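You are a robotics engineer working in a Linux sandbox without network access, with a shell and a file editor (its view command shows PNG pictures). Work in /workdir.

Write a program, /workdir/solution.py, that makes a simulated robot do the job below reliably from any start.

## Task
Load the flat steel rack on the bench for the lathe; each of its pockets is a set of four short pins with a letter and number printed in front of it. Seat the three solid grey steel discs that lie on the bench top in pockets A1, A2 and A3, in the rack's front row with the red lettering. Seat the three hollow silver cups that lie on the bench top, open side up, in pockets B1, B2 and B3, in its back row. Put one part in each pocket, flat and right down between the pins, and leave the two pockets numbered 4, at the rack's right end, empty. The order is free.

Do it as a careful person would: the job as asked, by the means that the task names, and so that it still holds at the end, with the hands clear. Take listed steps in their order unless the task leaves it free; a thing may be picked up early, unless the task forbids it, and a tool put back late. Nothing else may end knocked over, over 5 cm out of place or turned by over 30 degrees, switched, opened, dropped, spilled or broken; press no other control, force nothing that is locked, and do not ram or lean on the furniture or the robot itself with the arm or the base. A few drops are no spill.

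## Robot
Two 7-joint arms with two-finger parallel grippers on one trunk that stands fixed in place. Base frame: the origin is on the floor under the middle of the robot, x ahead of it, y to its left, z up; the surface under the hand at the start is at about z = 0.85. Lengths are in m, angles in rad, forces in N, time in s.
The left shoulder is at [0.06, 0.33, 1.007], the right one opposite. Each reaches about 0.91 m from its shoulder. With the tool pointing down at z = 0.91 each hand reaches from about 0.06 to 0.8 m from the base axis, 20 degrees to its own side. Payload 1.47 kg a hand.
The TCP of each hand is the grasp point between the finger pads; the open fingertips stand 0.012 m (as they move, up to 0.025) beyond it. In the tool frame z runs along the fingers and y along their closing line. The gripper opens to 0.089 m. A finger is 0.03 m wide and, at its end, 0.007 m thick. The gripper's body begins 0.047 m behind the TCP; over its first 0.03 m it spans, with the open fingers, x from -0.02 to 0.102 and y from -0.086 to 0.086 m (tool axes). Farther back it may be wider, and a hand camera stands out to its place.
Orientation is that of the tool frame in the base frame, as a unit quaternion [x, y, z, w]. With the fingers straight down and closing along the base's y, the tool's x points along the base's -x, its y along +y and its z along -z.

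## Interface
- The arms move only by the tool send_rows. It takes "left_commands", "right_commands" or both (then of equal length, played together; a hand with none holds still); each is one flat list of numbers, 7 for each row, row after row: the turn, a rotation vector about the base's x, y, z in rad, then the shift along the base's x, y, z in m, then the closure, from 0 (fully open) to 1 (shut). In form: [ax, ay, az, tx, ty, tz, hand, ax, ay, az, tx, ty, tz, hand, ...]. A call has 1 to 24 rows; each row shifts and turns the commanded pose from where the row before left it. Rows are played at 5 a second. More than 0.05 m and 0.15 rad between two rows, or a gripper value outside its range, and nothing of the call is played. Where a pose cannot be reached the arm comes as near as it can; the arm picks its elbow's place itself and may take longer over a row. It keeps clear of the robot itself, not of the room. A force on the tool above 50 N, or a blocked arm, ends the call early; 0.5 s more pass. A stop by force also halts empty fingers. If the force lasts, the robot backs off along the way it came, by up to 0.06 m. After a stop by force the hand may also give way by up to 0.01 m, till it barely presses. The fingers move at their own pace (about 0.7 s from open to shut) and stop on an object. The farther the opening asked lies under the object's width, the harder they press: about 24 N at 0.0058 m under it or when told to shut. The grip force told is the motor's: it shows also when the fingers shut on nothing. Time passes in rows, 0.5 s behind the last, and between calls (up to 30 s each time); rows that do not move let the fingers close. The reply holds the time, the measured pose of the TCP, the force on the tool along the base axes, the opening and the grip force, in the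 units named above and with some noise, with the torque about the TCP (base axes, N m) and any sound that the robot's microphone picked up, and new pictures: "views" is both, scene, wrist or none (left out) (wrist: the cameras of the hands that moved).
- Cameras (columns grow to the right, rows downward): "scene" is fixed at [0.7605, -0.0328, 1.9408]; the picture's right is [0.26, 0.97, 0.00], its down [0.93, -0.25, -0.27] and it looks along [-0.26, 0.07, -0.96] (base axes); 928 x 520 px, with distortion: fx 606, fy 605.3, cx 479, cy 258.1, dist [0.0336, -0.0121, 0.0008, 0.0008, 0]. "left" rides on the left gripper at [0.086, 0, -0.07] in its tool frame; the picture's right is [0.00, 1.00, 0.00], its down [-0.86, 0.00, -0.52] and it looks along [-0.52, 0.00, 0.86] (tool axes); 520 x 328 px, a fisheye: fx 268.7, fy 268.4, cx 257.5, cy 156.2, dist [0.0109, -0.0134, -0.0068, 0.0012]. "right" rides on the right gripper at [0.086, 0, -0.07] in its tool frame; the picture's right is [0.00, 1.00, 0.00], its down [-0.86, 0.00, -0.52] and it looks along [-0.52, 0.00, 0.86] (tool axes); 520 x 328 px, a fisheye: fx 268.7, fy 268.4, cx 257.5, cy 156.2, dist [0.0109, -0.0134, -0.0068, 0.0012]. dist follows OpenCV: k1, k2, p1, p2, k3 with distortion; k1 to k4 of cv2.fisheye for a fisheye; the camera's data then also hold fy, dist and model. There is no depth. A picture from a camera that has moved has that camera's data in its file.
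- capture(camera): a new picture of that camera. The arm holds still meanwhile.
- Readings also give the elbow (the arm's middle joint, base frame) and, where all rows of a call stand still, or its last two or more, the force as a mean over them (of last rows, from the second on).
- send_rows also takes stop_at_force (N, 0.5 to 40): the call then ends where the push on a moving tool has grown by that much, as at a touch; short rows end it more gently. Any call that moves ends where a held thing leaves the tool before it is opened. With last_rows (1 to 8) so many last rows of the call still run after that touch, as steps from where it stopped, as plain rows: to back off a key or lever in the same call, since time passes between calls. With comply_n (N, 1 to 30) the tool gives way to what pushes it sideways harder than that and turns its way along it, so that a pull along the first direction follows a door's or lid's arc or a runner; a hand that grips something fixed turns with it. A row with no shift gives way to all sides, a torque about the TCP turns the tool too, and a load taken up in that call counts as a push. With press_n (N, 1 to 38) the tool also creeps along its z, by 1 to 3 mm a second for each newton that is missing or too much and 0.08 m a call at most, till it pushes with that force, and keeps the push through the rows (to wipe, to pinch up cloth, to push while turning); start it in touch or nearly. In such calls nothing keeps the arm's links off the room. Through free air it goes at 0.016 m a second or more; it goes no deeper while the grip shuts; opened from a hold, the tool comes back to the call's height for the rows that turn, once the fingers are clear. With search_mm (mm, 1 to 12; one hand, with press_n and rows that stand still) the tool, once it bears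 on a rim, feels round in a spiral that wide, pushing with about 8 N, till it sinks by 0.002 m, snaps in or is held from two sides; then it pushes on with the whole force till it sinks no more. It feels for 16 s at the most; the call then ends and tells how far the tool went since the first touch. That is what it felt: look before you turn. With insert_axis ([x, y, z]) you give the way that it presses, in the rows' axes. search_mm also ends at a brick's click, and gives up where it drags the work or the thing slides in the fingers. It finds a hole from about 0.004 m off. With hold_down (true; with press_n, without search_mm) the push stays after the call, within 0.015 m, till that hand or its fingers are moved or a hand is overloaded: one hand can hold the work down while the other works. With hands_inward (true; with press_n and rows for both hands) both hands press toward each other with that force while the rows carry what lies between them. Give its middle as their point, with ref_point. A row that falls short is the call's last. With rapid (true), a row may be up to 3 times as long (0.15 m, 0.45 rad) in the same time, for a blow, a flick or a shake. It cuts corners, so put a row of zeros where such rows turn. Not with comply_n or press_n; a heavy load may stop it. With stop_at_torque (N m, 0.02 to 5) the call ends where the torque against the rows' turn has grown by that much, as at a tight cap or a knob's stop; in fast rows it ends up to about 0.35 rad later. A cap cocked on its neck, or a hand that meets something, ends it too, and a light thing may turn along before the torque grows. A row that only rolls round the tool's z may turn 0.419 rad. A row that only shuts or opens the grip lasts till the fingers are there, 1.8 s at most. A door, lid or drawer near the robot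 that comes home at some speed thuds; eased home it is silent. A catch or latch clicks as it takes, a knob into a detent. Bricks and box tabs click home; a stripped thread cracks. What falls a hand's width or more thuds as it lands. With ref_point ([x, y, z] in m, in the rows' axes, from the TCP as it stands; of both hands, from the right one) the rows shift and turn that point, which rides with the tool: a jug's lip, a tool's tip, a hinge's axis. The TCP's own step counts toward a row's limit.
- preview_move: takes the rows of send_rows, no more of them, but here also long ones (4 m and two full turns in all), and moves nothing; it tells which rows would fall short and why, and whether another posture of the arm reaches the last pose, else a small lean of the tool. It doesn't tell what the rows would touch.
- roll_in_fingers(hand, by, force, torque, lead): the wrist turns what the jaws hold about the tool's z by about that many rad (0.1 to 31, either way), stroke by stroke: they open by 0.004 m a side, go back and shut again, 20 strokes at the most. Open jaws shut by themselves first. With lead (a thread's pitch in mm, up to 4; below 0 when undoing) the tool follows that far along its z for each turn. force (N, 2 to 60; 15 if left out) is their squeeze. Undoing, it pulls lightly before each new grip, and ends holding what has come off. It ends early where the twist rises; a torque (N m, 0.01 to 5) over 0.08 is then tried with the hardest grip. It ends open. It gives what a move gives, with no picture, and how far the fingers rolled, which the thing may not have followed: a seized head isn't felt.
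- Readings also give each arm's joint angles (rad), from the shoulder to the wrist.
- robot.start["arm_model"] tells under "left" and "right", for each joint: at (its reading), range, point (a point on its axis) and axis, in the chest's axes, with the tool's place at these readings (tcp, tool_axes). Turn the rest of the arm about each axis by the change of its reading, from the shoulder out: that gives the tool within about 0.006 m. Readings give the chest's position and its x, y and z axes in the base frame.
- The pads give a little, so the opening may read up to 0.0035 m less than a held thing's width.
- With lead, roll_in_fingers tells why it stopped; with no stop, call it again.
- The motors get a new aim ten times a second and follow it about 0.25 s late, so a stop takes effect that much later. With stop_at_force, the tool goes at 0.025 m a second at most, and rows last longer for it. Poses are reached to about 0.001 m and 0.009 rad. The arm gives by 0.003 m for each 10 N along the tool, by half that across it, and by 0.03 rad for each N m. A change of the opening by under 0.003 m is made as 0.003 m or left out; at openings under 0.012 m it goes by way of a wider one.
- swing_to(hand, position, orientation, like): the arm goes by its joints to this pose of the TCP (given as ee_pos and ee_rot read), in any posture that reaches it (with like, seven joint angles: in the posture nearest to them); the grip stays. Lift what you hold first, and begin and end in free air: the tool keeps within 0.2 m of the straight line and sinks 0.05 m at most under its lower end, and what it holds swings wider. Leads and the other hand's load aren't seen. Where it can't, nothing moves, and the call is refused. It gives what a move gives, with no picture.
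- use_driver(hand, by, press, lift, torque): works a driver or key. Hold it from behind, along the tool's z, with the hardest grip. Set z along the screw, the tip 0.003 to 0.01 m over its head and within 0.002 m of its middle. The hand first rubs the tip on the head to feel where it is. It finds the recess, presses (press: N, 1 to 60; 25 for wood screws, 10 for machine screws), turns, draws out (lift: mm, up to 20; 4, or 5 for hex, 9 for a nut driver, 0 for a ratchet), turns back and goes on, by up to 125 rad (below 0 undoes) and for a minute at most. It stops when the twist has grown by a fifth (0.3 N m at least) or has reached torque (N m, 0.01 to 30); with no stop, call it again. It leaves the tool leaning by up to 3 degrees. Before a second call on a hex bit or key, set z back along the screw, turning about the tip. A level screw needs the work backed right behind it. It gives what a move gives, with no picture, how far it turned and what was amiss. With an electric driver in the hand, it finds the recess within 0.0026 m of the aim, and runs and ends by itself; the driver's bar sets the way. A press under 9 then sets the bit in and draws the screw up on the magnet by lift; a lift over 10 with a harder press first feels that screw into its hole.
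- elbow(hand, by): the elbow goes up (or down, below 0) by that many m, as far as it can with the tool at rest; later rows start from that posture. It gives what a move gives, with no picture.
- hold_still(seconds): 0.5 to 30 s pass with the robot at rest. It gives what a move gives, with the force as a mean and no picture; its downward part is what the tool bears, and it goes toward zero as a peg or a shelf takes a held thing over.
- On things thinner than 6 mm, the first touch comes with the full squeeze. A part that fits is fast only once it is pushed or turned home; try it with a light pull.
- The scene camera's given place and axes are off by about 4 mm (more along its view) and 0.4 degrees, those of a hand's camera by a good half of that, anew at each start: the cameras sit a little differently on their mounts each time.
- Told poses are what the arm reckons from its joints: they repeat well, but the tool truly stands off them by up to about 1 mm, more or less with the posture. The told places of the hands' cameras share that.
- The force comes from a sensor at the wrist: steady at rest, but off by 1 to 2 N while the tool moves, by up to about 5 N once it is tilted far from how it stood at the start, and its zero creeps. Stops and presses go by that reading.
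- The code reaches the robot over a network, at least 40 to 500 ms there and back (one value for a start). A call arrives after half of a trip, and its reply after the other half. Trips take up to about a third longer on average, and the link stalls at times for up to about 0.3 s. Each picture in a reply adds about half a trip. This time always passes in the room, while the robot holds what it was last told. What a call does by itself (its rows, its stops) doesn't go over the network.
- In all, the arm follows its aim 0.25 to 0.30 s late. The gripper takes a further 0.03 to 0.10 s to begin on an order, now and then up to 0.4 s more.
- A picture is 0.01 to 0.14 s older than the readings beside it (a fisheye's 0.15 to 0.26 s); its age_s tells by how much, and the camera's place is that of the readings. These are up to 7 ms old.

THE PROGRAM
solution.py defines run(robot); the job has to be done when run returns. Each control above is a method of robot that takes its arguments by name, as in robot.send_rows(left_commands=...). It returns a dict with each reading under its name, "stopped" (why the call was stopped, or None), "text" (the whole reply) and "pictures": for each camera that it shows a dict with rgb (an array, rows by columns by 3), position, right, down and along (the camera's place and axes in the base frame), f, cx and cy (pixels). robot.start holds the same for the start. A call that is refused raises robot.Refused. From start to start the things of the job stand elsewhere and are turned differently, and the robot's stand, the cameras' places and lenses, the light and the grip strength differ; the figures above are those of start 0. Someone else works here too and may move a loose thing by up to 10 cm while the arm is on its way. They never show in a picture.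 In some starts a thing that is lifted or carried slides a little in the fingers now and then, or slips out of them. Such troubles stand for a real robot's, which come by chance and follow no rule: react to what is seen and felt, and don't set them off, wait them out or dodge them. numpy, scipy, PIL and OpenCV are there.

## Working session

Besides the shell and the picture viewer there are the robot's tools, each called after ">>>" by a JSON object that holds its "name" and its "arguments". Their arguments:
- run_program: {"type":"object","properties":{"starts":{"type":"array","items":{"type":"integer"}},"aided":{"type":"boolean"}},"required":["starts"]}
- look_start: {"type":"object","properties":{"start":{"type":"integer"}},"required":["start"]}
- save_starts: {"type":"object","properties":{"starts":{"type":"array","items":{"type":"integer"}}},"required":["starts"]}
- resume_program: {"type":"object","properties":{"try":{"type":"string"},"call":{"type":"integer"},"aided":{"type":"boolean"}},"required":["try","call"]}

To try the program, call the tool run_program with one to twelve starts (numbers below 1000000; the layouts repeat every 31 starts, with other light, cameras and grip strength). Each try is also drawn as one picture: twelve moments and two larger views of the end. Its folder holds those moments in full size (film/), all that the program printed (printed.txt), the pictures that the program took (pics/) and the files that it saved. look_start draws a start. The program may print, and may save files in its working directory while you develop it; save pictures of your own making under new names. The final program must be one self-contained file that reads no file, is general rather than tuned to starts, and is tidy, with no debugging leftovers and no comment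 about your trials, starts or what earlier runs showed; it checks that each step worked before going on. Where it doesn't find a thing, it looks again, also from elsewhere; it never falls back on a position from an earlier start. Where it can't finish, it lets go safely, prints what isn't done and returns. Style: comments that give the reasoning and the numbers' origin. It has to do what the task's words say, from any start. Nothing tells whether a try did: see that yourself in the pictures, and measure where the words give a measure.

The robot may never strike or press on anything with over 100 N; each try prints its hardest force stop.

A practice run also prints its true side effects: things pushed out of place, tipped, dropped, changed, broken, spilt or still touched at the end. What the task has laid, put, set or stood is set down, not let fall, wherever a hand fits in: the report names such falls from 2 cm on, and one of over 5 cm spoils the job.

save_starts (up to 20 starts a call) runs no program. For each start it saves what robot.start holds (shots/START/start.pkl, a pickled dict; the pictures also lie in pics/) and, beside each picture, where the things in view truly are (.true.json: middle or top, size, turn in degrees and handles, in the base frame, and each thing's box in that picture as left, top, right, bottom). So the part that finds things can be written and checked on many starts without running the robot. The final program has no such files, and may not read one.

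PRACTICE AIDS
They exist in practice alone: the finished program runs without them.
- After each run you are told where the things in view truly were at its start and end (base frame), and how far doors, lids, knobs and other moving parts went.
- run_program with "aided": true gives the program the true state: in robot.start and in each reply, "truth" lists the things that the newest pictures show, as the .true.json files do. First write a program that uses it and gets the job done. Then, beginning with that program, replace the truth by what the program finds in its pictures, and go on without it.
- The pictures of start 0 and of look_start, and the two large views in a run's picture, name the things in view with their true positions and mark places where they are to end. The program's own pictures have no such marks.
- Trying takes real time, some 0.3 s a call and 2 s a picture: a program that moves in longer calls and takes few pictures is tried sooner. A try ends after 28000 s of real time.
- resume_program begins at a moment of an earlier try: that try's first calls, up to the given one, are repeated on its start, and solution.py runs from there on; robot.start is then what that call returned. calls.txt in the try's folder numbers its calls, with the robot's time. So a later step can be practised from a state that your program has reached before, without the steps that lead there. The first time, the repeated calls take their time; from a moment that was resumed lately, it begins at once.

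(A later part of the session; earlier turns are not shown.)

```bash
cd /workdir; wc -l dev/core.py; sed -n 1,420p dev/core.py
```

```text
1103 dev/core.py
"""Load the lathe rack: steel discs into pockets A1-A3, silver cups into B1-B3.

The scene camera finds the rack and the parts roughly. A hand camera then finds
each part exactly and, once it is held over its pocket, measures it against the
pins in one and the same picture, so that the camera's mounting error cancels.
The part is lowered until the plate is felt, and is looked at again afterwards.

Once the rack is found, everything is reckoned in the rack's frame: the origin in
the middle of the plate's top, x to the right along the rows, y from row A to row
B, z up. A pose is (x, y, z, tilt about x, tilt about y, turn about z).
"""
from dataclasses import dataclass, field
from itertools import product

import cv2
import numpy as np
from scipy.optimize import linear_sum_assignment
from scipy.spatial.transform import Rotation

RIGHT, AHEAD, UP = np.eye(3)

# The rack and the parts, as measured (m). The plate lies on a bench 0.85 m high.
PLATE_THICKNESS = 0.012
PLATE_IN_BASE = 0.850 + PLATE_THICKNESS
BENCH = -PLATE_THICKNESS
PLATE_HALF = np.array([0.228, 0.104])
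POCKETS = {f"{row}{i + 1}": np.array([-0.165 + 0.11 * i, y, 0.0])
           for row, y in (("A", -0.05), ("B", 0.05)) for i in range(4)}
# Hexagonal pins on a pocket's diagonals, a flat towards it: 2 mm of play all round.
PIN_OFFSET, PIN_RADIUS, PIN_HEIGHT = 0.038, 0.006, 0.017
RADIUS, CHAMFER = 0.030, 0.001
HEIGHT = {"disc": 0.028, "cup": 0.027}
BORE_RADIUS, CUP_FLOOR = 0.025, 0.007
# The back row comes first, so that nothing has to be carried over a filled pocket.
WANTED = {"cup": ("B1", "B2", "B3"), "disc": ("A1", "A2", "A3")}

# Pointing straight down, a hand cannot reach the back row. Leaning by this much (rad)
# it can, and its camera, on the far side, then looks almost straight down.
LEAN = 0.35
# From the arm model: the TCP lies 0.247 m along the tool from the wrist's axis and
# 0.076 m beside it, and the wrist gets at most 0.649 m from the shoulder.
WRIST_BACK, WRIST_ASIDE = 0.247, 0.076
STRETCH_MIN, STRETCH_MAX = 0.20, 0.642
AJAR = 0.14  # closure for a gap of 76 mm: 8 mm free on each side of a part
# The TCP from a part's middle: the fingertips then end 4 mm above the part's foot,
# and halfway between the front and back pins.
GRIP = np.array([0.0, -0.005, 0.015])
HOVER = 0.042  # above the grip, which leaves the fingertips 18 mm over the part
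HEADROOM = 0.014  # under a carried part; no more, so that a slip does no harm
LOOKOUT = 0.13  # height of the TCP for travelling empty and for overviews
CAMERA_AHEAD = 0.055  # of the TCP, at the usual lean
LANE = -0.15  # parts are carried along this line, just clear of the plate's front
# From these places a hand camera covers the rack and the bench before it.
SEARCH_SPOTS = [np.array([x, y, 0.0]) for x, y in (
    (0.36, -0.16), (0.36, -0.29), (0.18, -0.29), (0.18, -0.16), (0.11, 0.01), (0.0, -0.16), (0.0, -0.29),
    (-0.11, 0.01), (-0.18, -0.16), (-0.18, -0.29), (-0.36, -0.29), (-0.36, -0.16))]
TOUCH = 6.0  # N; well above the 1 to 2 N that the sensor is off by while moving

FAINT = 2.0  # an edge this many times as strong as the picture's noise counts half
# Outlines score 0.6 to 0.9 on a part in plain view and up to about 0.4 on clutter.
SEEN, SURE = 0.45, 0.54  # for a part where one is expected, and anywhere else
RACK_SEEN = 0.35  # share of the pins' edges that have to be found


class Setback(Exception):
    """A step did not work; the job goes on from what is seen next."""


# --------------------------------------------------------------------- geometry

def level(angle):
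    """Horizontal unit vectors at these angles from the x axis."""
    angle = np.asarray(angle, float)
    return np.stack([np.cos(angle), np.sin(angle), np.zeros_like(angle)], -1)


def turn(vector):
    return Rotation.from_rotvec(vector).as_matrix()


def turn_between(axes, goal):
    return Rotation.from_matrix(goal @ axes.T).as_rotvec()


def wrap(angle):
    return (angle + np.pi) % (2 * np.pi) - np.pi


def size(vector):
    return np.linalg.norm(vector, axis=-1)


def pose_at(point, axis=UP):
    """The pose of a round part with this middle and axis."""
    about = np.cross(UP, axis)
    return np.r_[point, about[:2] * np.arctan2(size(about), axis[2]) / max(size(about), 1e-9), 0.0]


def axes_of(pose):
    return turn([pose[3], pose[4], 0.0]) @ turn(pose[5] * UP)


def to_world(pose, points):
    return points @ axes_of(pose).T + pose[:3]


def to_local(pose, points):
    return (points - pose[:3]) @ axes_of(pose)


def grid(*ranges):
    """All combinations of the values -half ... half, for each (half, step) given."""
    lines = [np.arange(-round(half / step), round(half / step) + 1) * step for half, step in ranges]
    return np.stack(np.meshgrid(*lines, indexing="ij"), -1).reshape(-1, len(lines))


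def tool(heading=0.0, lean=LEAN):
    """Tool axes: camera ahead, fingers down and leaning ahead, all turned left by heading."""
    return turn(heading * UP) @ turn(lean * RIGHT) @ np.column_stack([AHEAD, RIGHT, -UP])


def heading_of(vector):
    return np.arctan2(-vector[0], vector[1])


def off_plate(point):
    """Horizontal distance from the plate's edge, below 0 over the plate."""
    return (np.abs(point[..., :2]) - PLATE_HALF).max(-1)


PIN_ANGLES = np.tile(np.radians([45, 135, 225, 315]), len(POCKETS))
PINS = np.repeat(list(POCKETS.values()), 4, axis=0) + PIN_OFFSET * level(PIN_ANGLES)
ROUND = level(np.arange(60) * np.pi / 30)
ROUND_WAYS = np.cross(UP, ROUND)


@dataclass(eq=False)
class Part:
    kind: str
    pose: np.ndarray
    failed: list = field(default_factory=list)  # headings from which a grip did not work

    @property
    def axis(self):
        return axes_of(self.pose)[:, 2]

    @property
    def foot(self):
        return self.pose[:3] - HEIGHT[self.kind] / 2 * self.axis

    @property
    def tilt(self):
        return size(self.pose[3:5])

    @property
    def on_side(self):
        return self.tilt > np.arctan2(RADIUS, HEIGHT[self.kind] / 2)  # past its tipping point

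    @property
    def rise(self):
        """How far it reaches above and below its middle."""
        return HEIGHT[self.kind] / 2 * abs(np.cos(self.tilt)) + RADIUS * np.sin(self.tilt)

    def sits_in(self, pocket):
        """A part caught on a pin tilts by 0.28 rad or more, with its foot 8 mm or more up."""
        offset = self.foot - POCKETS[pocket]
        return size(offset[:2]) < 0.006 and offset[2] < 0.005 and self.tilt < 0.12

    @property
    def done(self):
        return any(self.sits_in(pocket) for pocket in WANTED[self.kind])


# --------------------------------------------------------------------- pictures

def sample(image, pixels):
    return cv2.remap(image, pixels.astype(np.float32), None, cv2.INTER_LINEAR,
                     borderMode=cv2.BORDER_REPLICATE)


def edge_field(gx, gy, faint):
    """Edges as vectors up to 1 long at twice their normal's angle. That drops their sign
    and colour, as it must: bare metal may mirror anything."""
    xx, yy, xy = (gx * gx).sum(-1), (gy * gy).sum(-1), (gx * gy).sum(-1)
    return np.float32(np.dstack([xx - yy, 2 * xy]) / (xx + yy + faint ** 2)[..., None])


class View:
    """A picture, its gradients and its camera."""

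    def __init__(self, picture):
        self.lens = picture
        self.origin = np.array(picture["position"], float)
        self.axes = Rotation.from_matrix([picture[k] for k in ("right", "down", "along")]).as_matrix()
        self.rgb = np.asarray(picture["rgb"], np.float32)
        # Grey steel may be just as bright as its own shadow and differ from it only in hue. So
        # brightness and two hues each count in units of their own noise, whatever the light.
        # The scene camera is smoothed less: a pin is only 7 pixels wide there.
        blur = 1.0 if picture["model"] == "fisheye" else 0.7
        smooth = np.dstack([cv2.GaussianBlur(self.rgb @ np.float32(mix), (0, 0), blur + more)
                            for mix, more in (([1, 1, 1], 0), ([1, 0, -1], 0.5), ([1, -2, 1], 0.5))])
        gx, gy = cv2.Sobel(smooth, -1, 1, 0), cv2.Sobel(smooth, -1, 0, 1)
        noise = np.float32(np.percentile(np.hypot(gx, gy), 35, axis=(0, 1)) + 0.4)
        self.gx, self.gy = gx / noise, gy / noise
        self.edges = edge_field(self.gx, self.gy, FAINT)

    def refer_to(self, frame):
        """Reckon the camera's place in the given frame from now on."""
        self.origin, self.axes = to_local(frame, self.origin), self.axes @ axes_of(frame)
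        return self

    def project(self, points):
        """OpenCV's lens models, cut off outside the field of view where they fold back."""
        k = self.lens["dist"]
        x, y, z = np.moveaxis((points - self.origin) @ self.axes.T, -1, 0)
        if self.lens["model"] == "fisheye":
            r = np.hypot(x, y) + 1e-12
            angle = np.minimum(np.arctan2(r, z), 1.35)
            s = angle * angle
            gain = angle * (1 + s * (k[0] + s * (k[1] + s * (k[2] + s * k[3])))) / r
            u, v = gain * x, gain * y
        else:
            x, y = np.clip(np.array([x, y]) / np.maximum(z, 1e-3), -1.5, 1.5)
            s = x * x + y * y
            gain = 1 + s * (k[0] + s * (k[1] + s * k[4]))
            u = gain * x + 2 * k[2] * x * y + k[3] * (s + 2 * x * x)
            v = gain * y + 2 * k[3] * x * y + k[2] * (s + 2 * y * y)
        return np.stack([self.lens["f"] * u + self.lens["cx"], self.lens["fy"] * v + self.lens["cy"]], -1)

    def shows(self, pixels, margin=2):
        return ((pixels > margin) & (pixels < np.array(self.rgb.shape[1::-1]) - 1 - margin)).all(-1)

    def trace(self, pose, outline):
        """The pixels of an outline at this pose, and its normals in the picture."""
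        points = to_world(pose, outline[0])
        pixels = self.project(points)
        step = self.project(points + 1e-4 * outline[1] @ axes_of(pose).T) - pixels
        step /= size(step)[:, None] + 1e-12
        return pixels, np.stack([-step[:, 1], step[:, 0]], -1).astype(np.float32)

    def face(self, top):
        """The colours within the rim of a part whose top is there."""
        return sample(self.rgb, self.project(top + np.arange(0.012, 0.0255, 0.002)[:, None, None] * ROUND))

    def match(self, pixels, normals):
        """Near 1 where a clear edge runs along the outline, below 0 where one crosses it."""
        edges, (nx, ny) = sample(self.edges, pixels), normals.T
        return (edges[..., 0] * (nx * nx - ny * ny) + edges[..., 1] * 2 * nx * ny) * self.shows(pixels)


class Plan:
    """A picture's edges laid onto a square of a level plane, where circles are round."""

    def __init__(self, view, middle, half, cell):
        self.view, self.cell = view, cell
        line = grid((half, cell))[:, 0]
        self.points = middle + line[None, :, None] * RIGHT + line[:, None, None] * AHEAD
        pixels = np.float32(view.project(self.points))
        gx, gy = sample(view.gx, pixels), sample(view.gy, pixels)
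        dx, dy = np.gradient(pixels, axis=1), np.gradient(pixels, axis=0)
        scale = np.sqrt(np.abs(dx[..., :1] * dy[..., 1:] - dx[..., 1:] * dy[..., :1])) + 1e-9
        ex, ey = ((gx * d[..., :1] + gy * d[..., 1:]) / scale for d in (dx, dy))
        self.edges = edge_field(ex, ey, 2 * FAINT) * view.shows(pixels)[..., None]

    def rings(self, radius, width):
        """For each cell, how well the edges at that radius run round it (up to 1)."""
        x, y = np.meshgrid(*[grid((radius + 3 * width, self.cell))[:, 0]] * 2)
        band = np.exp(-0.5 * ((np.hypot(x, y) - radius) / width) ** 2)
        angle = 2 * np.arctan2(y, x)
        return sum(cv2.filter2D(self.edges[..., i], -1, np.float32(band * wave(angle) / band.sum()),
                                borderType=cv2.BORDER_CONSTANT) for i, wave in enumerate((np.cos, np.sin)))

    def tops(self, score, least, most):
        """The best places for a part's top, at least a radius apart. Steel is grey: its colour
        channels differ by a tenth at most, those of a round rust stain by a half."""
        found = []
        while score.max() > least and len(found) < most:
            top = self.points[np.unravel_index(score.argmax(), score.shape)]
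            score = np.where(size(self.points - top) < RADIUS, -1, score)
            colour = self.view.face(top).mean((0, 1))
            if np.ptp(colour) < 0.25 * colour.mean():
                found.append(top)
        return found


# A shape gives the edges that show from an eye, as points and directions in its own frame.

def rack_shape(eye):
    """Of each pin: the foot of the faces towards the eye, the top of the others, and
    the two upright edges between them."""
    angles = PIN_ANGLES[:, None] + np.arange(6) * np.pi / 3
    normals, ways = level(angles), level(angles + np.pi / 2)
    middles = PINS[:, None] + PIN_RADIUS * normals
    facing = ((eye - middles) * normals).sum(-1) > 0
    rims = middles + np.where(facing, 0, PIN_HEIGHT)[..., None] * UP
    from_aside = size((eye - PINS)[:, :2]) > 0.25 * eye[2]
    corners = (middles + PIN_RADIUS * np.tan(np.pi / 6) * ways)[
        (facing != np.roll(facing, -1, axis=1)) & from_aside[:, None]]
    points = [(rims + s * PIN_RADIUS * ways).reshape(-1, 3) for s in (-0.25, 0.25)]
    points += [corners + s * PIN_HEIGHT * UP for s in (0.3, 0.7)]
    return (np.concatenate(points),
            np.concatenate([ways.reshape(-1, 3)] * 2 + [np.tile(UP, (len(corners), 1))] * 2))


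def arcs(*circles):
    """An outline of level circles, each given as (radius, height, which points show)."""
    return np.concatenate([np.array([radius * ROUND + z * UP, ROUND_WAYS])[:, shown & (ROUND[:, 2] == 0)]
                           for radius, z, shown in circles], axis=1)


def body_shape(eye, half):
    """The chamfered edge of each end, as far as it shows, and the wall's two straight edges."""
    facing = ROUND @ eye / RADIUS
    ends = arcs(*[(RADIUS - CHAMFER, end * half, end * eye[2] > half) for end in (1, -1)],
                *[(RADIUS, end * (half - CHAMFER), facing > 1.1) for end in (1, -1)])
    if size(eye[:2]) < RADIUS + 0.4 * abs(eye[2]):  # the wall is seen edge-on
        return ends
    sides = RADIUS * level(np.arctan2(eye[1], eye[0]) + np.arccos(RADIUS / size(eye[:2])) * np.array([1, -1]))
    points = (sides[:, None] + np.linspace(-0.8, 0.8, 9)[:, None] * half * UP).reshape(-1, 3)
    return np.concatenate([ends, [points, np.tile(UP, (len(points), 1))]], axis=1)


def bore_shape(eye):
    """The edges that a cup has and a disc has not: the bore's chamfer and its floor."""
    top, depth = HEIGHT["cup"] / 2, HEIGHT["cup"] - CUP_FLOOR
    if eye[2] < top + 0.3 * size(eye[:2]):
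        return np.zeros((2, 0, 3))
    floor = BORE_RADIUS * ROUND + (top - depth) * UP
    in_mouth = floor + (eye - floor) * depth / (eye[2] - top + depth)
    return arcs((BORE_RADIUS + CHAMFER, top, True), (BORE_RADIUS, top - CHAMFER, ROUND @ eye < BORE_RADIUS),
                (BORE_RADIUS, top - depth, size(in_mouth[:, :2]) < BORE_RADIUS - 0.002))


def disc_shape(eye):
    return body_shape(eye, HEIGHT["disc"] / 2)


def cup_shape(eye):
    return np.concatenate([body_shape(eye, HEIGHT["cup"] / 2), bore_shape(eye)], axis=1)


SHAPES = {"disc": disc_shape, "cup": cup_shape}


def scores(views, shape, pose, shifts=np.zeros((1, 3))):
    """How well the shape lies on the pictures' edges, for each shift of the pose."""
    total = np.zeros(len(shifts))
    for view in views:
        outline = shape(to_local(pose, view.origin))
        if len(outline[0]):
            pixels = view.project(to_world(pose, outline[0]) + shifts[:, None])
            total += view.match(pixels, view.trace(pose, outline)[1]).mean(1)
    return total / len(views)


def nearest_edges(view, pixels, normals, reach):
    """Along each normal: how far off the best edge lies (pixels), and how clear it is."""
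    steps = np.arange(-reach - 1, reach + 1.01, 0.5)
    gx, gy = (sample(image, pixels[:, None] + steps[:, None] * normals[:, None]) for image in (view.gx, view.gy))
    nx, ny = normals.T[..., None, None]
    across, along = ((gx * nx + gy * ny) ** 2).sum(-1), ((gy * nx - gx * ny) ** 2).sum(-1)
    edge = np.sqrt(across)
    inner = edge[:, 1:-1]
    crest = (inner >= edge[:, :-2]) & (inner > edge[:, 2:]) & (across > 2 * along)[:, 1:-1]
    merit = crest * np.sqrt(inner) * np.exp(-0.5 * (steps[1:-1] / reach) ** 2)
    best = merit.argmax(1) + 1
    before, peak, after = (edge[np.arange(len(best)), best + i] for i in (-1, 0, 1))
    found = (merit.max(1) > 0) & view.shows(pixels, reach + 1)
    gap = steps[best] + 0.25 * (after - before) / np.maximum(2 * peak - before - after, 1e-6)
    return found * gap, found * peak ** 2 / (peak ** 2 + (2 * FAINT) ** 2)


def fit(views, shape, start, spread, reaches):
    """Draw a shape onto the nearest edges, looking for them within each reach (pixels) in turn.

    spread tells how far each value of the pose may well be from the start.
    Returns the pose and the share of the outline that then lies on an edge.
    """
    pose, stiffness = start.copy(), np.asarray(spread, float) ** -2
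    for reach in reaches:
        rows = []
        for view in views:
            outline = shape(to_local(pose, view.origin))
            pixels, normals = view.trace(pose, outline)
            moves = [((view.project(to_world(pose + nudge, outline[0])) - pixels) * normals).sum(1) / 1e-5
                     for nudge in 1e-5 * np.eye(6)]
            rows.append(np.column_stack([*nearest_edges(view, pixels, normals, reach), *moves])[view.shows(pixels)])
        rows = np.concatenate(rows)
        gap, weight, slope = rows[:, 0], rows[:, 1], rows[:, 2:]
        step = np.zeros(6)
        for _ in range(5):  # least squares, reweighted to shed the edges of other things
            trust = 0.25 * weight / (1 + ((gap - slope @ step) / (0.3 * reach)) ** 2) ** 2
            step = np.linalg.solve(slope.T @ (trust[:, None] * slope) + np.diag(stiffness),
                                   slope.T @ (trust * gap) + stiffness * (start - pose))
        pose += step
    return pose, weight[np.abs(gap - slope @ step) < 1].sum() / max(len(rows), 1)


def locate(views, kind, guesses, span, depth, tilt=0.03):
    """The best pose of a part within span (level) and depth (along the line of sight) of
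    any guess, and its score. The space is scanned before fitting, as a fit alone
    may settle on the wrong one of a part's many concentric edges."""
    shape, starts = SHAPES[kind], []
    sight = guesses[0][:3] - views[0].origin
    step = size(sight) / 110  # about 2.5 pixels, the width of an edge
    shifts = grid((span, step), (span, step), (depth, 2.5 * step)) @ [RIGHT, AHEAD, sight / size(sight)]
    for guess in guesses:
        merit = scores(views, shape, guess, shifts) - 0.03 * size(shifts) / size([span, depth])
        starts += [(merit[i], guess + np.r_[shifts[i], 0, 0, 0]) for i in np.argsort(-merit)[:3]]
    starts.sort(key=lambda start: -start[0])
    poses = [fit(views, shape, start, [0.003, 0.003, 0.003, tilt, tilt, 1], [2, 1.5, 1.5])[0]
             for _, start in starts[:3 + len(guesses) // 8]]
    return max(((pose, scores(views, shape, pose)[0]) for pose in poses), key=lambda found: found[1])


def redness(view, rack):
    """How much red print stands in front of the front row's pockets."""
    patch = grid((0.012, 0.002), (0.008, 0.002), (0, 1)) - 0.044 * AHEAD
    points = np.array([POCKETS[f"A{i}"] + patch for i in range(1, 5)])
    colour = sample(view.rgb, view.project(to_world(rack, points)))
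```

```bash
cd /workdir; sed -n 420,800p dev/core.py
```

```text
    colour = sample(view.rgb, view.project(to_world(rack, points)))
    red = (colour[..., 0] - colour[..., 1]) / (colour.mean(-1) + 10)
    return np.median(np.percentile(red, 90, axis=1) - np.percentile(red, 10, axis=1))


def search_rack(view):
    """The rack's pose in the base frame, from its 32 pins and red lettering, or None."""
    cell, reach, margin = 0.002, 375, 125  # 0.75 m round the space ahead, and half a rack
    plan = Plan(view, np.array([0.55, 0, PLATE_IN_BASE + PIN_HEIGHT / 2]), (reach + margin) * cell, cell)
    pins = cv2.GaussianBlur(plan.rings(PIN_RADIUS + 0.001, 0.002), (0, 0), 0.7)
    best, width = (-1.0, None), 2 * reach + 1
    for angle in np.radians(np.arange(0, 180, 1.5)):
        total = np.zeros((width, width), np.float32)
        for x, y, _ in margin + np.rint(PINS @ turn(angle * UP).T / cell).astype(int):
            total += pins[y:y + width, x:x + width]
        row, column = np.unravel_index(total.argmax(), total.shape)
        if total[row, column] > best[0]:
            best = total[row, column], np.r_[plan.points[margin + row, margin + column, :2], PLATE_IN_BASE, 0, 0, angle]
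    rack, share = fit([view], rack_shape, best[1], [0.01, 0.01, 0.006, 1e-4, 1e-4, 0.03], [3, 2, 1.5, 1.5])
    # The pins look the same turned half round; the lettering does not.
    rack = max((rack, rack - np.pi * np.eye(6)[5]), key=lambda pose: redness(view, pose))
    return rack if share > RACK_SEEN and redness(view, rack) > 0.1 else None


def fit_rack(view, span):
    """The pose of a rack that stands within span of the view's origin, or None."""
    shifts = grid((span, 0.0015), (span, 0.0015), (span / 4, 0.003))
    start = pose_at(shifts[scores([view], rack_shape, np.zeros(6), shifts).argmax()])
    rack, share = fit([view], rack_shape, start, [0.005, 0.005, 0.004, 0.006, 0.006, 0.015], [4, 3, 2, 1.5, 1.5])
    return rack if share > RACK_SEEN else None


def in_work_space(points):
    """On the rack or on the bench before it. Round things that stand beside or behind
    the rack belong to the lathe's other equipment and are left alone."""
    x, y = points[..., 0], points[..., 1]
    return (off_plate(points) < RADIUS) | ((y < -0.1) & (y > -0.385) & (np.abs(x) < 0.56))


def parts_in_scene(view):
    """Parts on the bench, likeliest first. This camera is too far off to see a cup's
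    bore as such, but a disc's face is even where a cup is full of reflections."""
    plan = Plan(view, np.array([0, -0.15, BENCH + HEIGHT["cup"]]), 0.6, 0.0015)
    score = plan.rings(RADIUS - CHAMFER / 2, 0.001) * in_work_space(plan.points)
    parts = []
    for top in plan.tops(score, 0.38, 8):
        face = view.face(top).mean(-1)
        kind = "cup" if face.std() > 0.08 * face.mean() else "disc"
        parts.append(Part(kind, pose_at(top - HEIGHT[kind] / 2 * UP)))
    return parts


def identify(views, pose, tilt):
    """The part whose outside fits this pose, and its score. A disc's outline fits a cup
    too, but then the edges of a bore show within it."""
    pose, score = locate(views, "disc", [pose], 0.002, 0.003, tilt)
    if scores(views, bore_shape, pose)[0] < SEEN:
        return Part("disc", pose), score
    pose, score = locate(views, "cup", [pose], 0.002, 0.003, tilt)
    return Part("cup", pose), score


def flat_parts(view, spot):
    """The parts that a hand camera sees lying flat on the bench round a spot. Only those
    that it sees whole and fairly steeply from above are taken."""
    plan = Plan(view, np.r_[spot[:2], BENCH + HEIGHT["cup"]], 0.18, 0.001)
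    allowed = in_work_space(plan.points) & (off_plate(plan.points) > 0)
    parts = []
    for top in plan.tops(plan.rings(RADIUS - CHAMFER / 2, 0.001) * allowed, 0.15, 6):
        whole = view.shows(view.project(top + RADIUS * ROUND)).mean() > 0.85
        if whole and size((top - view.origin)[:2]) < 0.14 and off_plate(top) > RADIUS:
            part, score = identify([view], pose_at(top - HEIGHT["cup"] / 2 * UP), 0.03)
            # One picture gives the distance poorly, but the height of a flat part is known.
            sight = part.pose[:3] - view.origin
            part.pose = pose_at(view.origin + sight * (BENCH + part.rise - view.origin[2]) / sight[2])
            if score > (SEEN if size((top - spot)[:2]) < RADIUS / 2 else SURE) and all(
                    size(part.pose[:3] - other.pose[:3]) > 1.5 * RADIUS for other in parts):
                parts.append(part)
    return parts


def resting_poses(middle, known):
    """How a fallen part may lie near a place: flat, on its side, or propped up at 0.15 to
    0.75 rad; with its lowest point on the bench, on the plate or on pins."""
    near_rack = off_plate(middle) < 2 * RADIUS
    propped = near_rack or any(size((middle - part.pose[:3])[:2]) < 3 * RADIUS for part in known)
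    floors = [BENCH] * int(off_plate(middle) > -RADIUS) + [0.0] * int(near_rack)
    tilts = [np.zeros(3), *np.pi / 2 * level(np.arange(18) * np.pi / 18)]
    for count in (6, 12, 18, 24, 30) if propped else ():
        tilts.extend(count / 40 * level(np.arange(count) * 2 * np.pi / count))
    for floor, tilt in [*product(floors, tilts), *[(PIN_HEIGHT, np.zeros(3))] * int(near_rack)]:
        pose = np.r_[middle[:2], floor, tilt]
        yield pose + Part("disc", pose).rise * np.eye(6)[2]


def stray_part(views, spot, half, known):
    """A part within half of a spot that is not known yet, however it lies, or None.

    All poses are tried, square by square; several views then settle height and tilt.
    """
    def unknown(points):
        return np.all([size(points - part.pose[:3]) > 0.026 for part in known] + [in_work_space(points)], axis=0)

    def thinned(eye):
        return disc_shape(eye)[:, ::3]

    shifts, starts = grid((0.024, 0.003), (0.024, 0.003), (0, 1)), []
    for middle in spot + grid((half, 0.05), (half, 0.05), (0, 1)):
        for pose in resting_poses(middle, known):
            free = shifts[unknown(pose[:3] + shifts)]
            if len(free):
                merit = scores(views, thinned, pose, free)
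                starts.append((merit.max(), pose + np.r_[free[merit.argmax()], 0, 0, 0]))
    found = []
    for _, start in sorted(starts, key=lambda start: -start[0])[:30]:
        pose, share = fit(views, disc_shape, start, [0.003, 0.003, 0.0015, 0.1, 0.1, 1], [3, 2, 1.5, 1.5])
        if unknown(pose[:3]):
            found.append((share + scores(views, disc_shape, pose)[0], pose))
    if found:
        part, score = identify(views, max(found, key=lambda item: item[0])[1], 0.05)
        if score > SURE:
            return part
    return None


# ------------------------------------------------------------------------- arms

class Arm:
    """One arm with its camera, moved in the rack's frame as that camera sees it."""

    def __init__(self, robot, side):
        self.robot, self.side, self.reading = robot, side, robot.start
        self.sign = 1 if side == "left" else -1
        self.shoulder_in_base = np.add(robot.start["chest position"], robot.start["arm_model"][side]["point"][0])
        self.frame = np.array([0, 0, PLATE_IN_BASE, 0, 0, -np.pi / 2])  # until the rack is found
        self.mount = None  # correction of the camera's place, in its own axes
        self.closure, self.parked = 0.0, False

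    def read(self, name):
        return np.asarray(self.reading[f"{self.side}_{name}"], float)

    @property
    def position(self):
        return to_local(self.frame, self.read("ee_pos"))

    @property
    def axes(self):
        return axes_of(self.frame).T @ Rotation.from_quat(self.read("ee_rot")).as_matrix()

    @property
    def shoulder(self):
        return to_local(self.frame, self.shoulder_in_base)

    @property
    def holds_part(self):
        """The opening may read 3.5 mm under a held thing's width."""
        return self.closure == 1 and abs(self.read("grip_width") - 2 * RADIUS + 0.002) < 0.005

    def bearing(self, point):
        return heading_of(point - self.shoulder)

    def stretch(self, position, axes):
        """The distance from shoulder to wrist that a pose of the tool takes."""
        line = position - WRIST_BACK * axes[:, 2] - self.shoulder
        aside = line - (line @ axes[:, 2]) * axes[:, 2]
        return size(line - WRIST_ASIDE * aside / size(aside))

    def strain(self, position, axes):
        """By how much a pose lies too far from the shoulder or, less gravely, too near."""
        stretch = self.stretch(position, axes)
        return max(stretch - STRETCH_MAX, 0.1 * (STRETCH_MIN - stretch), 0.0)

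    def send(self, steps, **options):
        """Play (turn, shift) steps; returns why they were stopped, or None."""
        to_base = axes_of(self.frame)
        rows = np.array([[*to_base @ spin, *to_base @ shift, self.closure] for spin, shift in steps])
        for some in np.array_split(rows, -(-len(rows) // 24)):
            self.reading = self.robot.send_rows(**{f"{self.side}_commands": some.ravel().tolist()}, **options)
            if self.reading["stopped"]:
                break
        return self.reading["stopped"]

    def shift(self, vector, step, **options):
        count = int(size(vector) / step) + 1
        return self.send([(np.zeros(3), vector / count)] * count, **options)

    def move(self, goal, axes, step=0.04, round_shoulder=False, **options):
        """Go to a pose in a straight line or round the shoulder; a stop or a miss is a setback."""
        start, start_axes = self.position, self.axes
        sweep = swing = 0.0
        if round_shoulder:
            # The last joint cannot turn right round, so the hand turns the way that unwinds it.
            first, last = self.bearing(start), self.bearing(goal)
            wound = first + self.sign * self.read("joint angles")[6]
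            sweep = last - first
            swing = last + wrap(heading_of(axes[:, 0]) - last) - wound - wrap(heading_of(start_axes[:, 0]) - wound)
        rest = turn_between(start_axes, turn(-swing * UP) @ axes)
        line = self.shoulder + turn(-sweep * UP) @ (goal - self.shoulder) - start
        length = size(line) + abs(sweep) * max(size((point - self.shoulder)[:2]) for point in (start, goal))
        count = int(max(length / step, (abs(swing) + size(rest)) / 0.135)) + 1
        poses = [(self.shoulder + turn(t * sweep * UP) @ (start + t * line - self.shoulder),
                  turn(t * swing * UP) @ turn(t * rest) @ start_axes) for t in np.linspace(0, 1, count + 1)]
        stopped = self.send([(turn_between(a[1], b[1]), b[0] - a[0]) for a, b in zip(poses, poses[1:])], **options)
        if stopped:
            raise Setback(f"the {self.side} hand was {stopped}")
        if size(self.position - goal) > 0.008 or size(turn_between(self.axes, axes)) > 0.06:
            raise Setback(f"the {self.side} hand did not get where it was sent")

    def jaws(self, closure):
        self.closure = closure
        self.send([(np.zeros(3), np.zeros(3))])

    def rise(self):
        if self.position[2] < LOOKOUT - 0.005:
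            self.shift((LOOKOUT - self.position[2]) * UP, 0.03)

    def hub(self, bearing):
        """A circle round the shoulder that keeps the hand short of everything tall on the bench."""
        return np.r_[self.shoulder[:2], 0.24] + 0.33 * level(np.pi / 2 + bearing)

    def park(self, aside=1.3):
        """Swing out to the side, clear of the other hand and of the scene camera's view."""
        if not self.parked:
            self.rise()
            self.move(self.hub(self.bearing(self.position)), self.axes)
        self.parked = False
        self.move(self.hub(self.sign * aside), tool(self.sign * aside, 0), round_shoulder=True)
        self.parked = True

    def travel(self, goal):
        """Take the empty hand to a place at the lookout height."""
        self.closure = AJAR
        if self.parked:
            self.parked = False
            self.move(self.hub(self.bearing(goal)), tool(), round_shoulder=True)
        self.rise()
        if self.position[1] > LANE and size((goal - self.position)[:2]) > 0.15:
            # Tall things stand on both sides of the rack: leave it by the front.
            self.move(np.array([self.position[0], LANE, self.position[2]]), tool())
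        self.move(goal, tool())

    def rest(self):
        self.reading = self.robot.hold_still(seconds=0.5)

    def look(self):
        """A view from this hand, taken at rest because its pictures lag by up to 0.26 s."""
        self.rest()
        view = View(self.robot.capture(camera=self.side)["pictures"][self.side]).refer_to(self.frame)
        if self.mount is not None:
            view.origin, view.axes = view.origin + self.mount[0] @ view.axes, self.mount[1] @ view.axes
        return view

    def look_at(self, spot):
        """A view from straight above a spot, or from as near to that as the arm reaches."""
        goal = np.array([spot[0], spot[1] - CAMERA_AHEAD, LOOKOUT])
        while self.stretch(goal, tool()) > STRETCH_MAX - 0.01:
            goal -= 0.01 * level(np.pi / 2 + self.bearing(goal))
        self.travel(goal)
        return self.look()

    def calibrate(self):
        """Look at the rack. It is level and of known height, so what it seems to be off by
        in these respects is the camera's error; the rest corrects the rack's place."""
        near_end = np.clip(self.shoulder[0], -0.06, 0.06)
        for x in (near_end, 2 * near_end, 0.0):
            view = self.look_at(np.array([x, -0.05]))
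            rack = fit_rack(view, 0.018)
            if rack is not None:
                unlevel = turn([rack[3], rack[4], 0.0])
                middle = view.origin + (rack[:3] - view.origin) @ unlevel
                self.mount = view.axes @ (-middle[2] * UP), view.axes @ unlevel @ view.axes.T
                self.frame = np.r_[to_world(self.frame, middle)[:2], PLATE_IN_BASE, 0, 0, self.frame[5] + rack[5]]
                return
        raise Setback(f"the {self.side} hand's camera does not see the rack")


class Hold:
    """How a part lies in the fingers: its foot and its axis in the tool's frame."""

    def __init__(self, part, position, axes):
        self.kind = part.kind
        self.foot, self.axis = (part.foot - position) @ axes, axes_of(part.pose)[:, 2] @ axes

    def part(self, arm):
        axis = arm.axes @ self.axis
        return Part(self.kind, pose_at(arm.position + arm.axes @ self.foot + HEIGHT[self.kind] / 2 * axis, axis))

    def tool_for(self, foot):
        """The tool's pose that stands the part upright there, the fingers closing along the rows.
        The flat pads leave the part free to tilt only about their closing line."""
        axes = tool(0, np.arctan2(self.axis[0], -self.axis[2]))
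        return foot - axes @ self.foot, axes


# The gripper when ajar, as points of its tool frame: the inner and outer side of each
# fingertip, the fingers flaring outward, and the underside of the body.
GRIPPER = np.array(
    [[x, side * y, z] for side in (-1, 1) for x in np.linspace(-0.015, 0.015, 7)
     for y, z in ((0.031, 0.021), (0.038, 0.021), (0.045, 0.021), (0.031, 0.012), (0.038, 0.012),
                  (0.048, 0.01), (0.054, -0.005), (0.066, -0.022), (0.086, -0.047))]
    + [[x, y, -0.047] for x in (-0.02, 0.04, 0.102) for y in np.linspace(-0.086, 0.086, 7)])


def crowding(points, others):
    """By how much these points lack 10 mm of room to the sides or 3 mm below."""
    height, beside = points[:, 2], off_plate(points)
    below = np.minimum(height - BENCH, np.maximum(height, beside))
    gaps = [np.maximum(size(points[:, None, :2] - PINS[:, :2]).min(1) - PIN_RADIUS / np.cos(np.pi / 6),
                       height - PIN_HEIGHT),
            # Whatever stands beside the rack is taken to begin at its front line, 55 mm high.
            np.max([0.04 - beside, -PLATE_HALF[1] - points[:, 1], height - BENCH - 0.055], axis=0)]
    for other in others:
        local = to_local(other.pose, points)
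        gaps.append(np.maximum(size(local[:, :2]) - RADIUS, np.abs(local[:, 2]) - HEIGHT[other.kind] / 2))
    gap = np.min(gaps)
    return max(0.010 - gap, 0) + 3 * max(0.002 - gap, 0) + 3 * max(0.003 - below.min(), 0)


def near_path(point, path):
    """Level distance from a point to a path."""
    return min(size((np.linspace(a, b, 50) - point)[:, :2]).min() for a, b in zip(path, path[1:]))


# -------------------------------------------------------------------------- job

class Job:
    def __init__(self, robot):
        self.robot = robot
        self.arms = [Arm(robot, "left"), Arm(robot, "right")]
        self.rack = None  # in the base frame, as first seen
        self.parts = []
        self.hold = None

    # ---- knowing where things are

    def loose(self, kind):
        """The parts still to be seated, but for any that six grips have failed on."""
        return [part for part in self.parts if part.kind == kind and not part.done and len(part.failed) < 6]

    def empty(self, kind):
        return [pocket for pocket in WANTED[kind]
                if not any(part.kind == kind and part.sits_in(pocket) for part in self.parts)]

    def others(self, part):
        return [other for other in self.parts if other is not part]

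    def listed_at(self, seen):
        """The listed part that a sighting must be, as two parts cannot share that space."""
        return next((part for part in self.parts if size(part.pose[:3] - seen.pose[:3]) < 0.8 * RADIUS), None)

    def use(self, arm):
        """One hand works at a time, so the two can never meet."""
        for other in self.arms:
            if other is not arm and not other.parked:
                other.park()
        if arm.mount is None:
            arm.calibrate()

    def nearest_arm(self, spot):
        arm = min(self.arms, key=lambda arm: size(arm.shoulder[:2] - spot[:2]))
        self.use(arm)
        return arm

    def scene(self, aside=1.3):
        for arm in self.arms:
            arm.park(aside)
        self.robot.hold_still(seconds=0.5)
        return View(self.robot.capture(camera="scene")["pictures"]["scene"])

    def rack_views(self):
        """Views to seek the rack in: from above with the arms aside, then from each hand."""
        yield self.scene()
        yield self.scene(aside=1.7)
        for arm in self.arms:
            for bearing in (-0.6 * arm.sign, 0.0, 0.6 * arm.sign):
                arm.move(arm.hub(bearing), tool(bearing, 0.7), round_shoulder=True)
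                arm.rest()
                yield View(self.robot.capture(camera=arm.side)["pictures"][arm.side])
            arm.park()

    def refer_to(self, rack):
```

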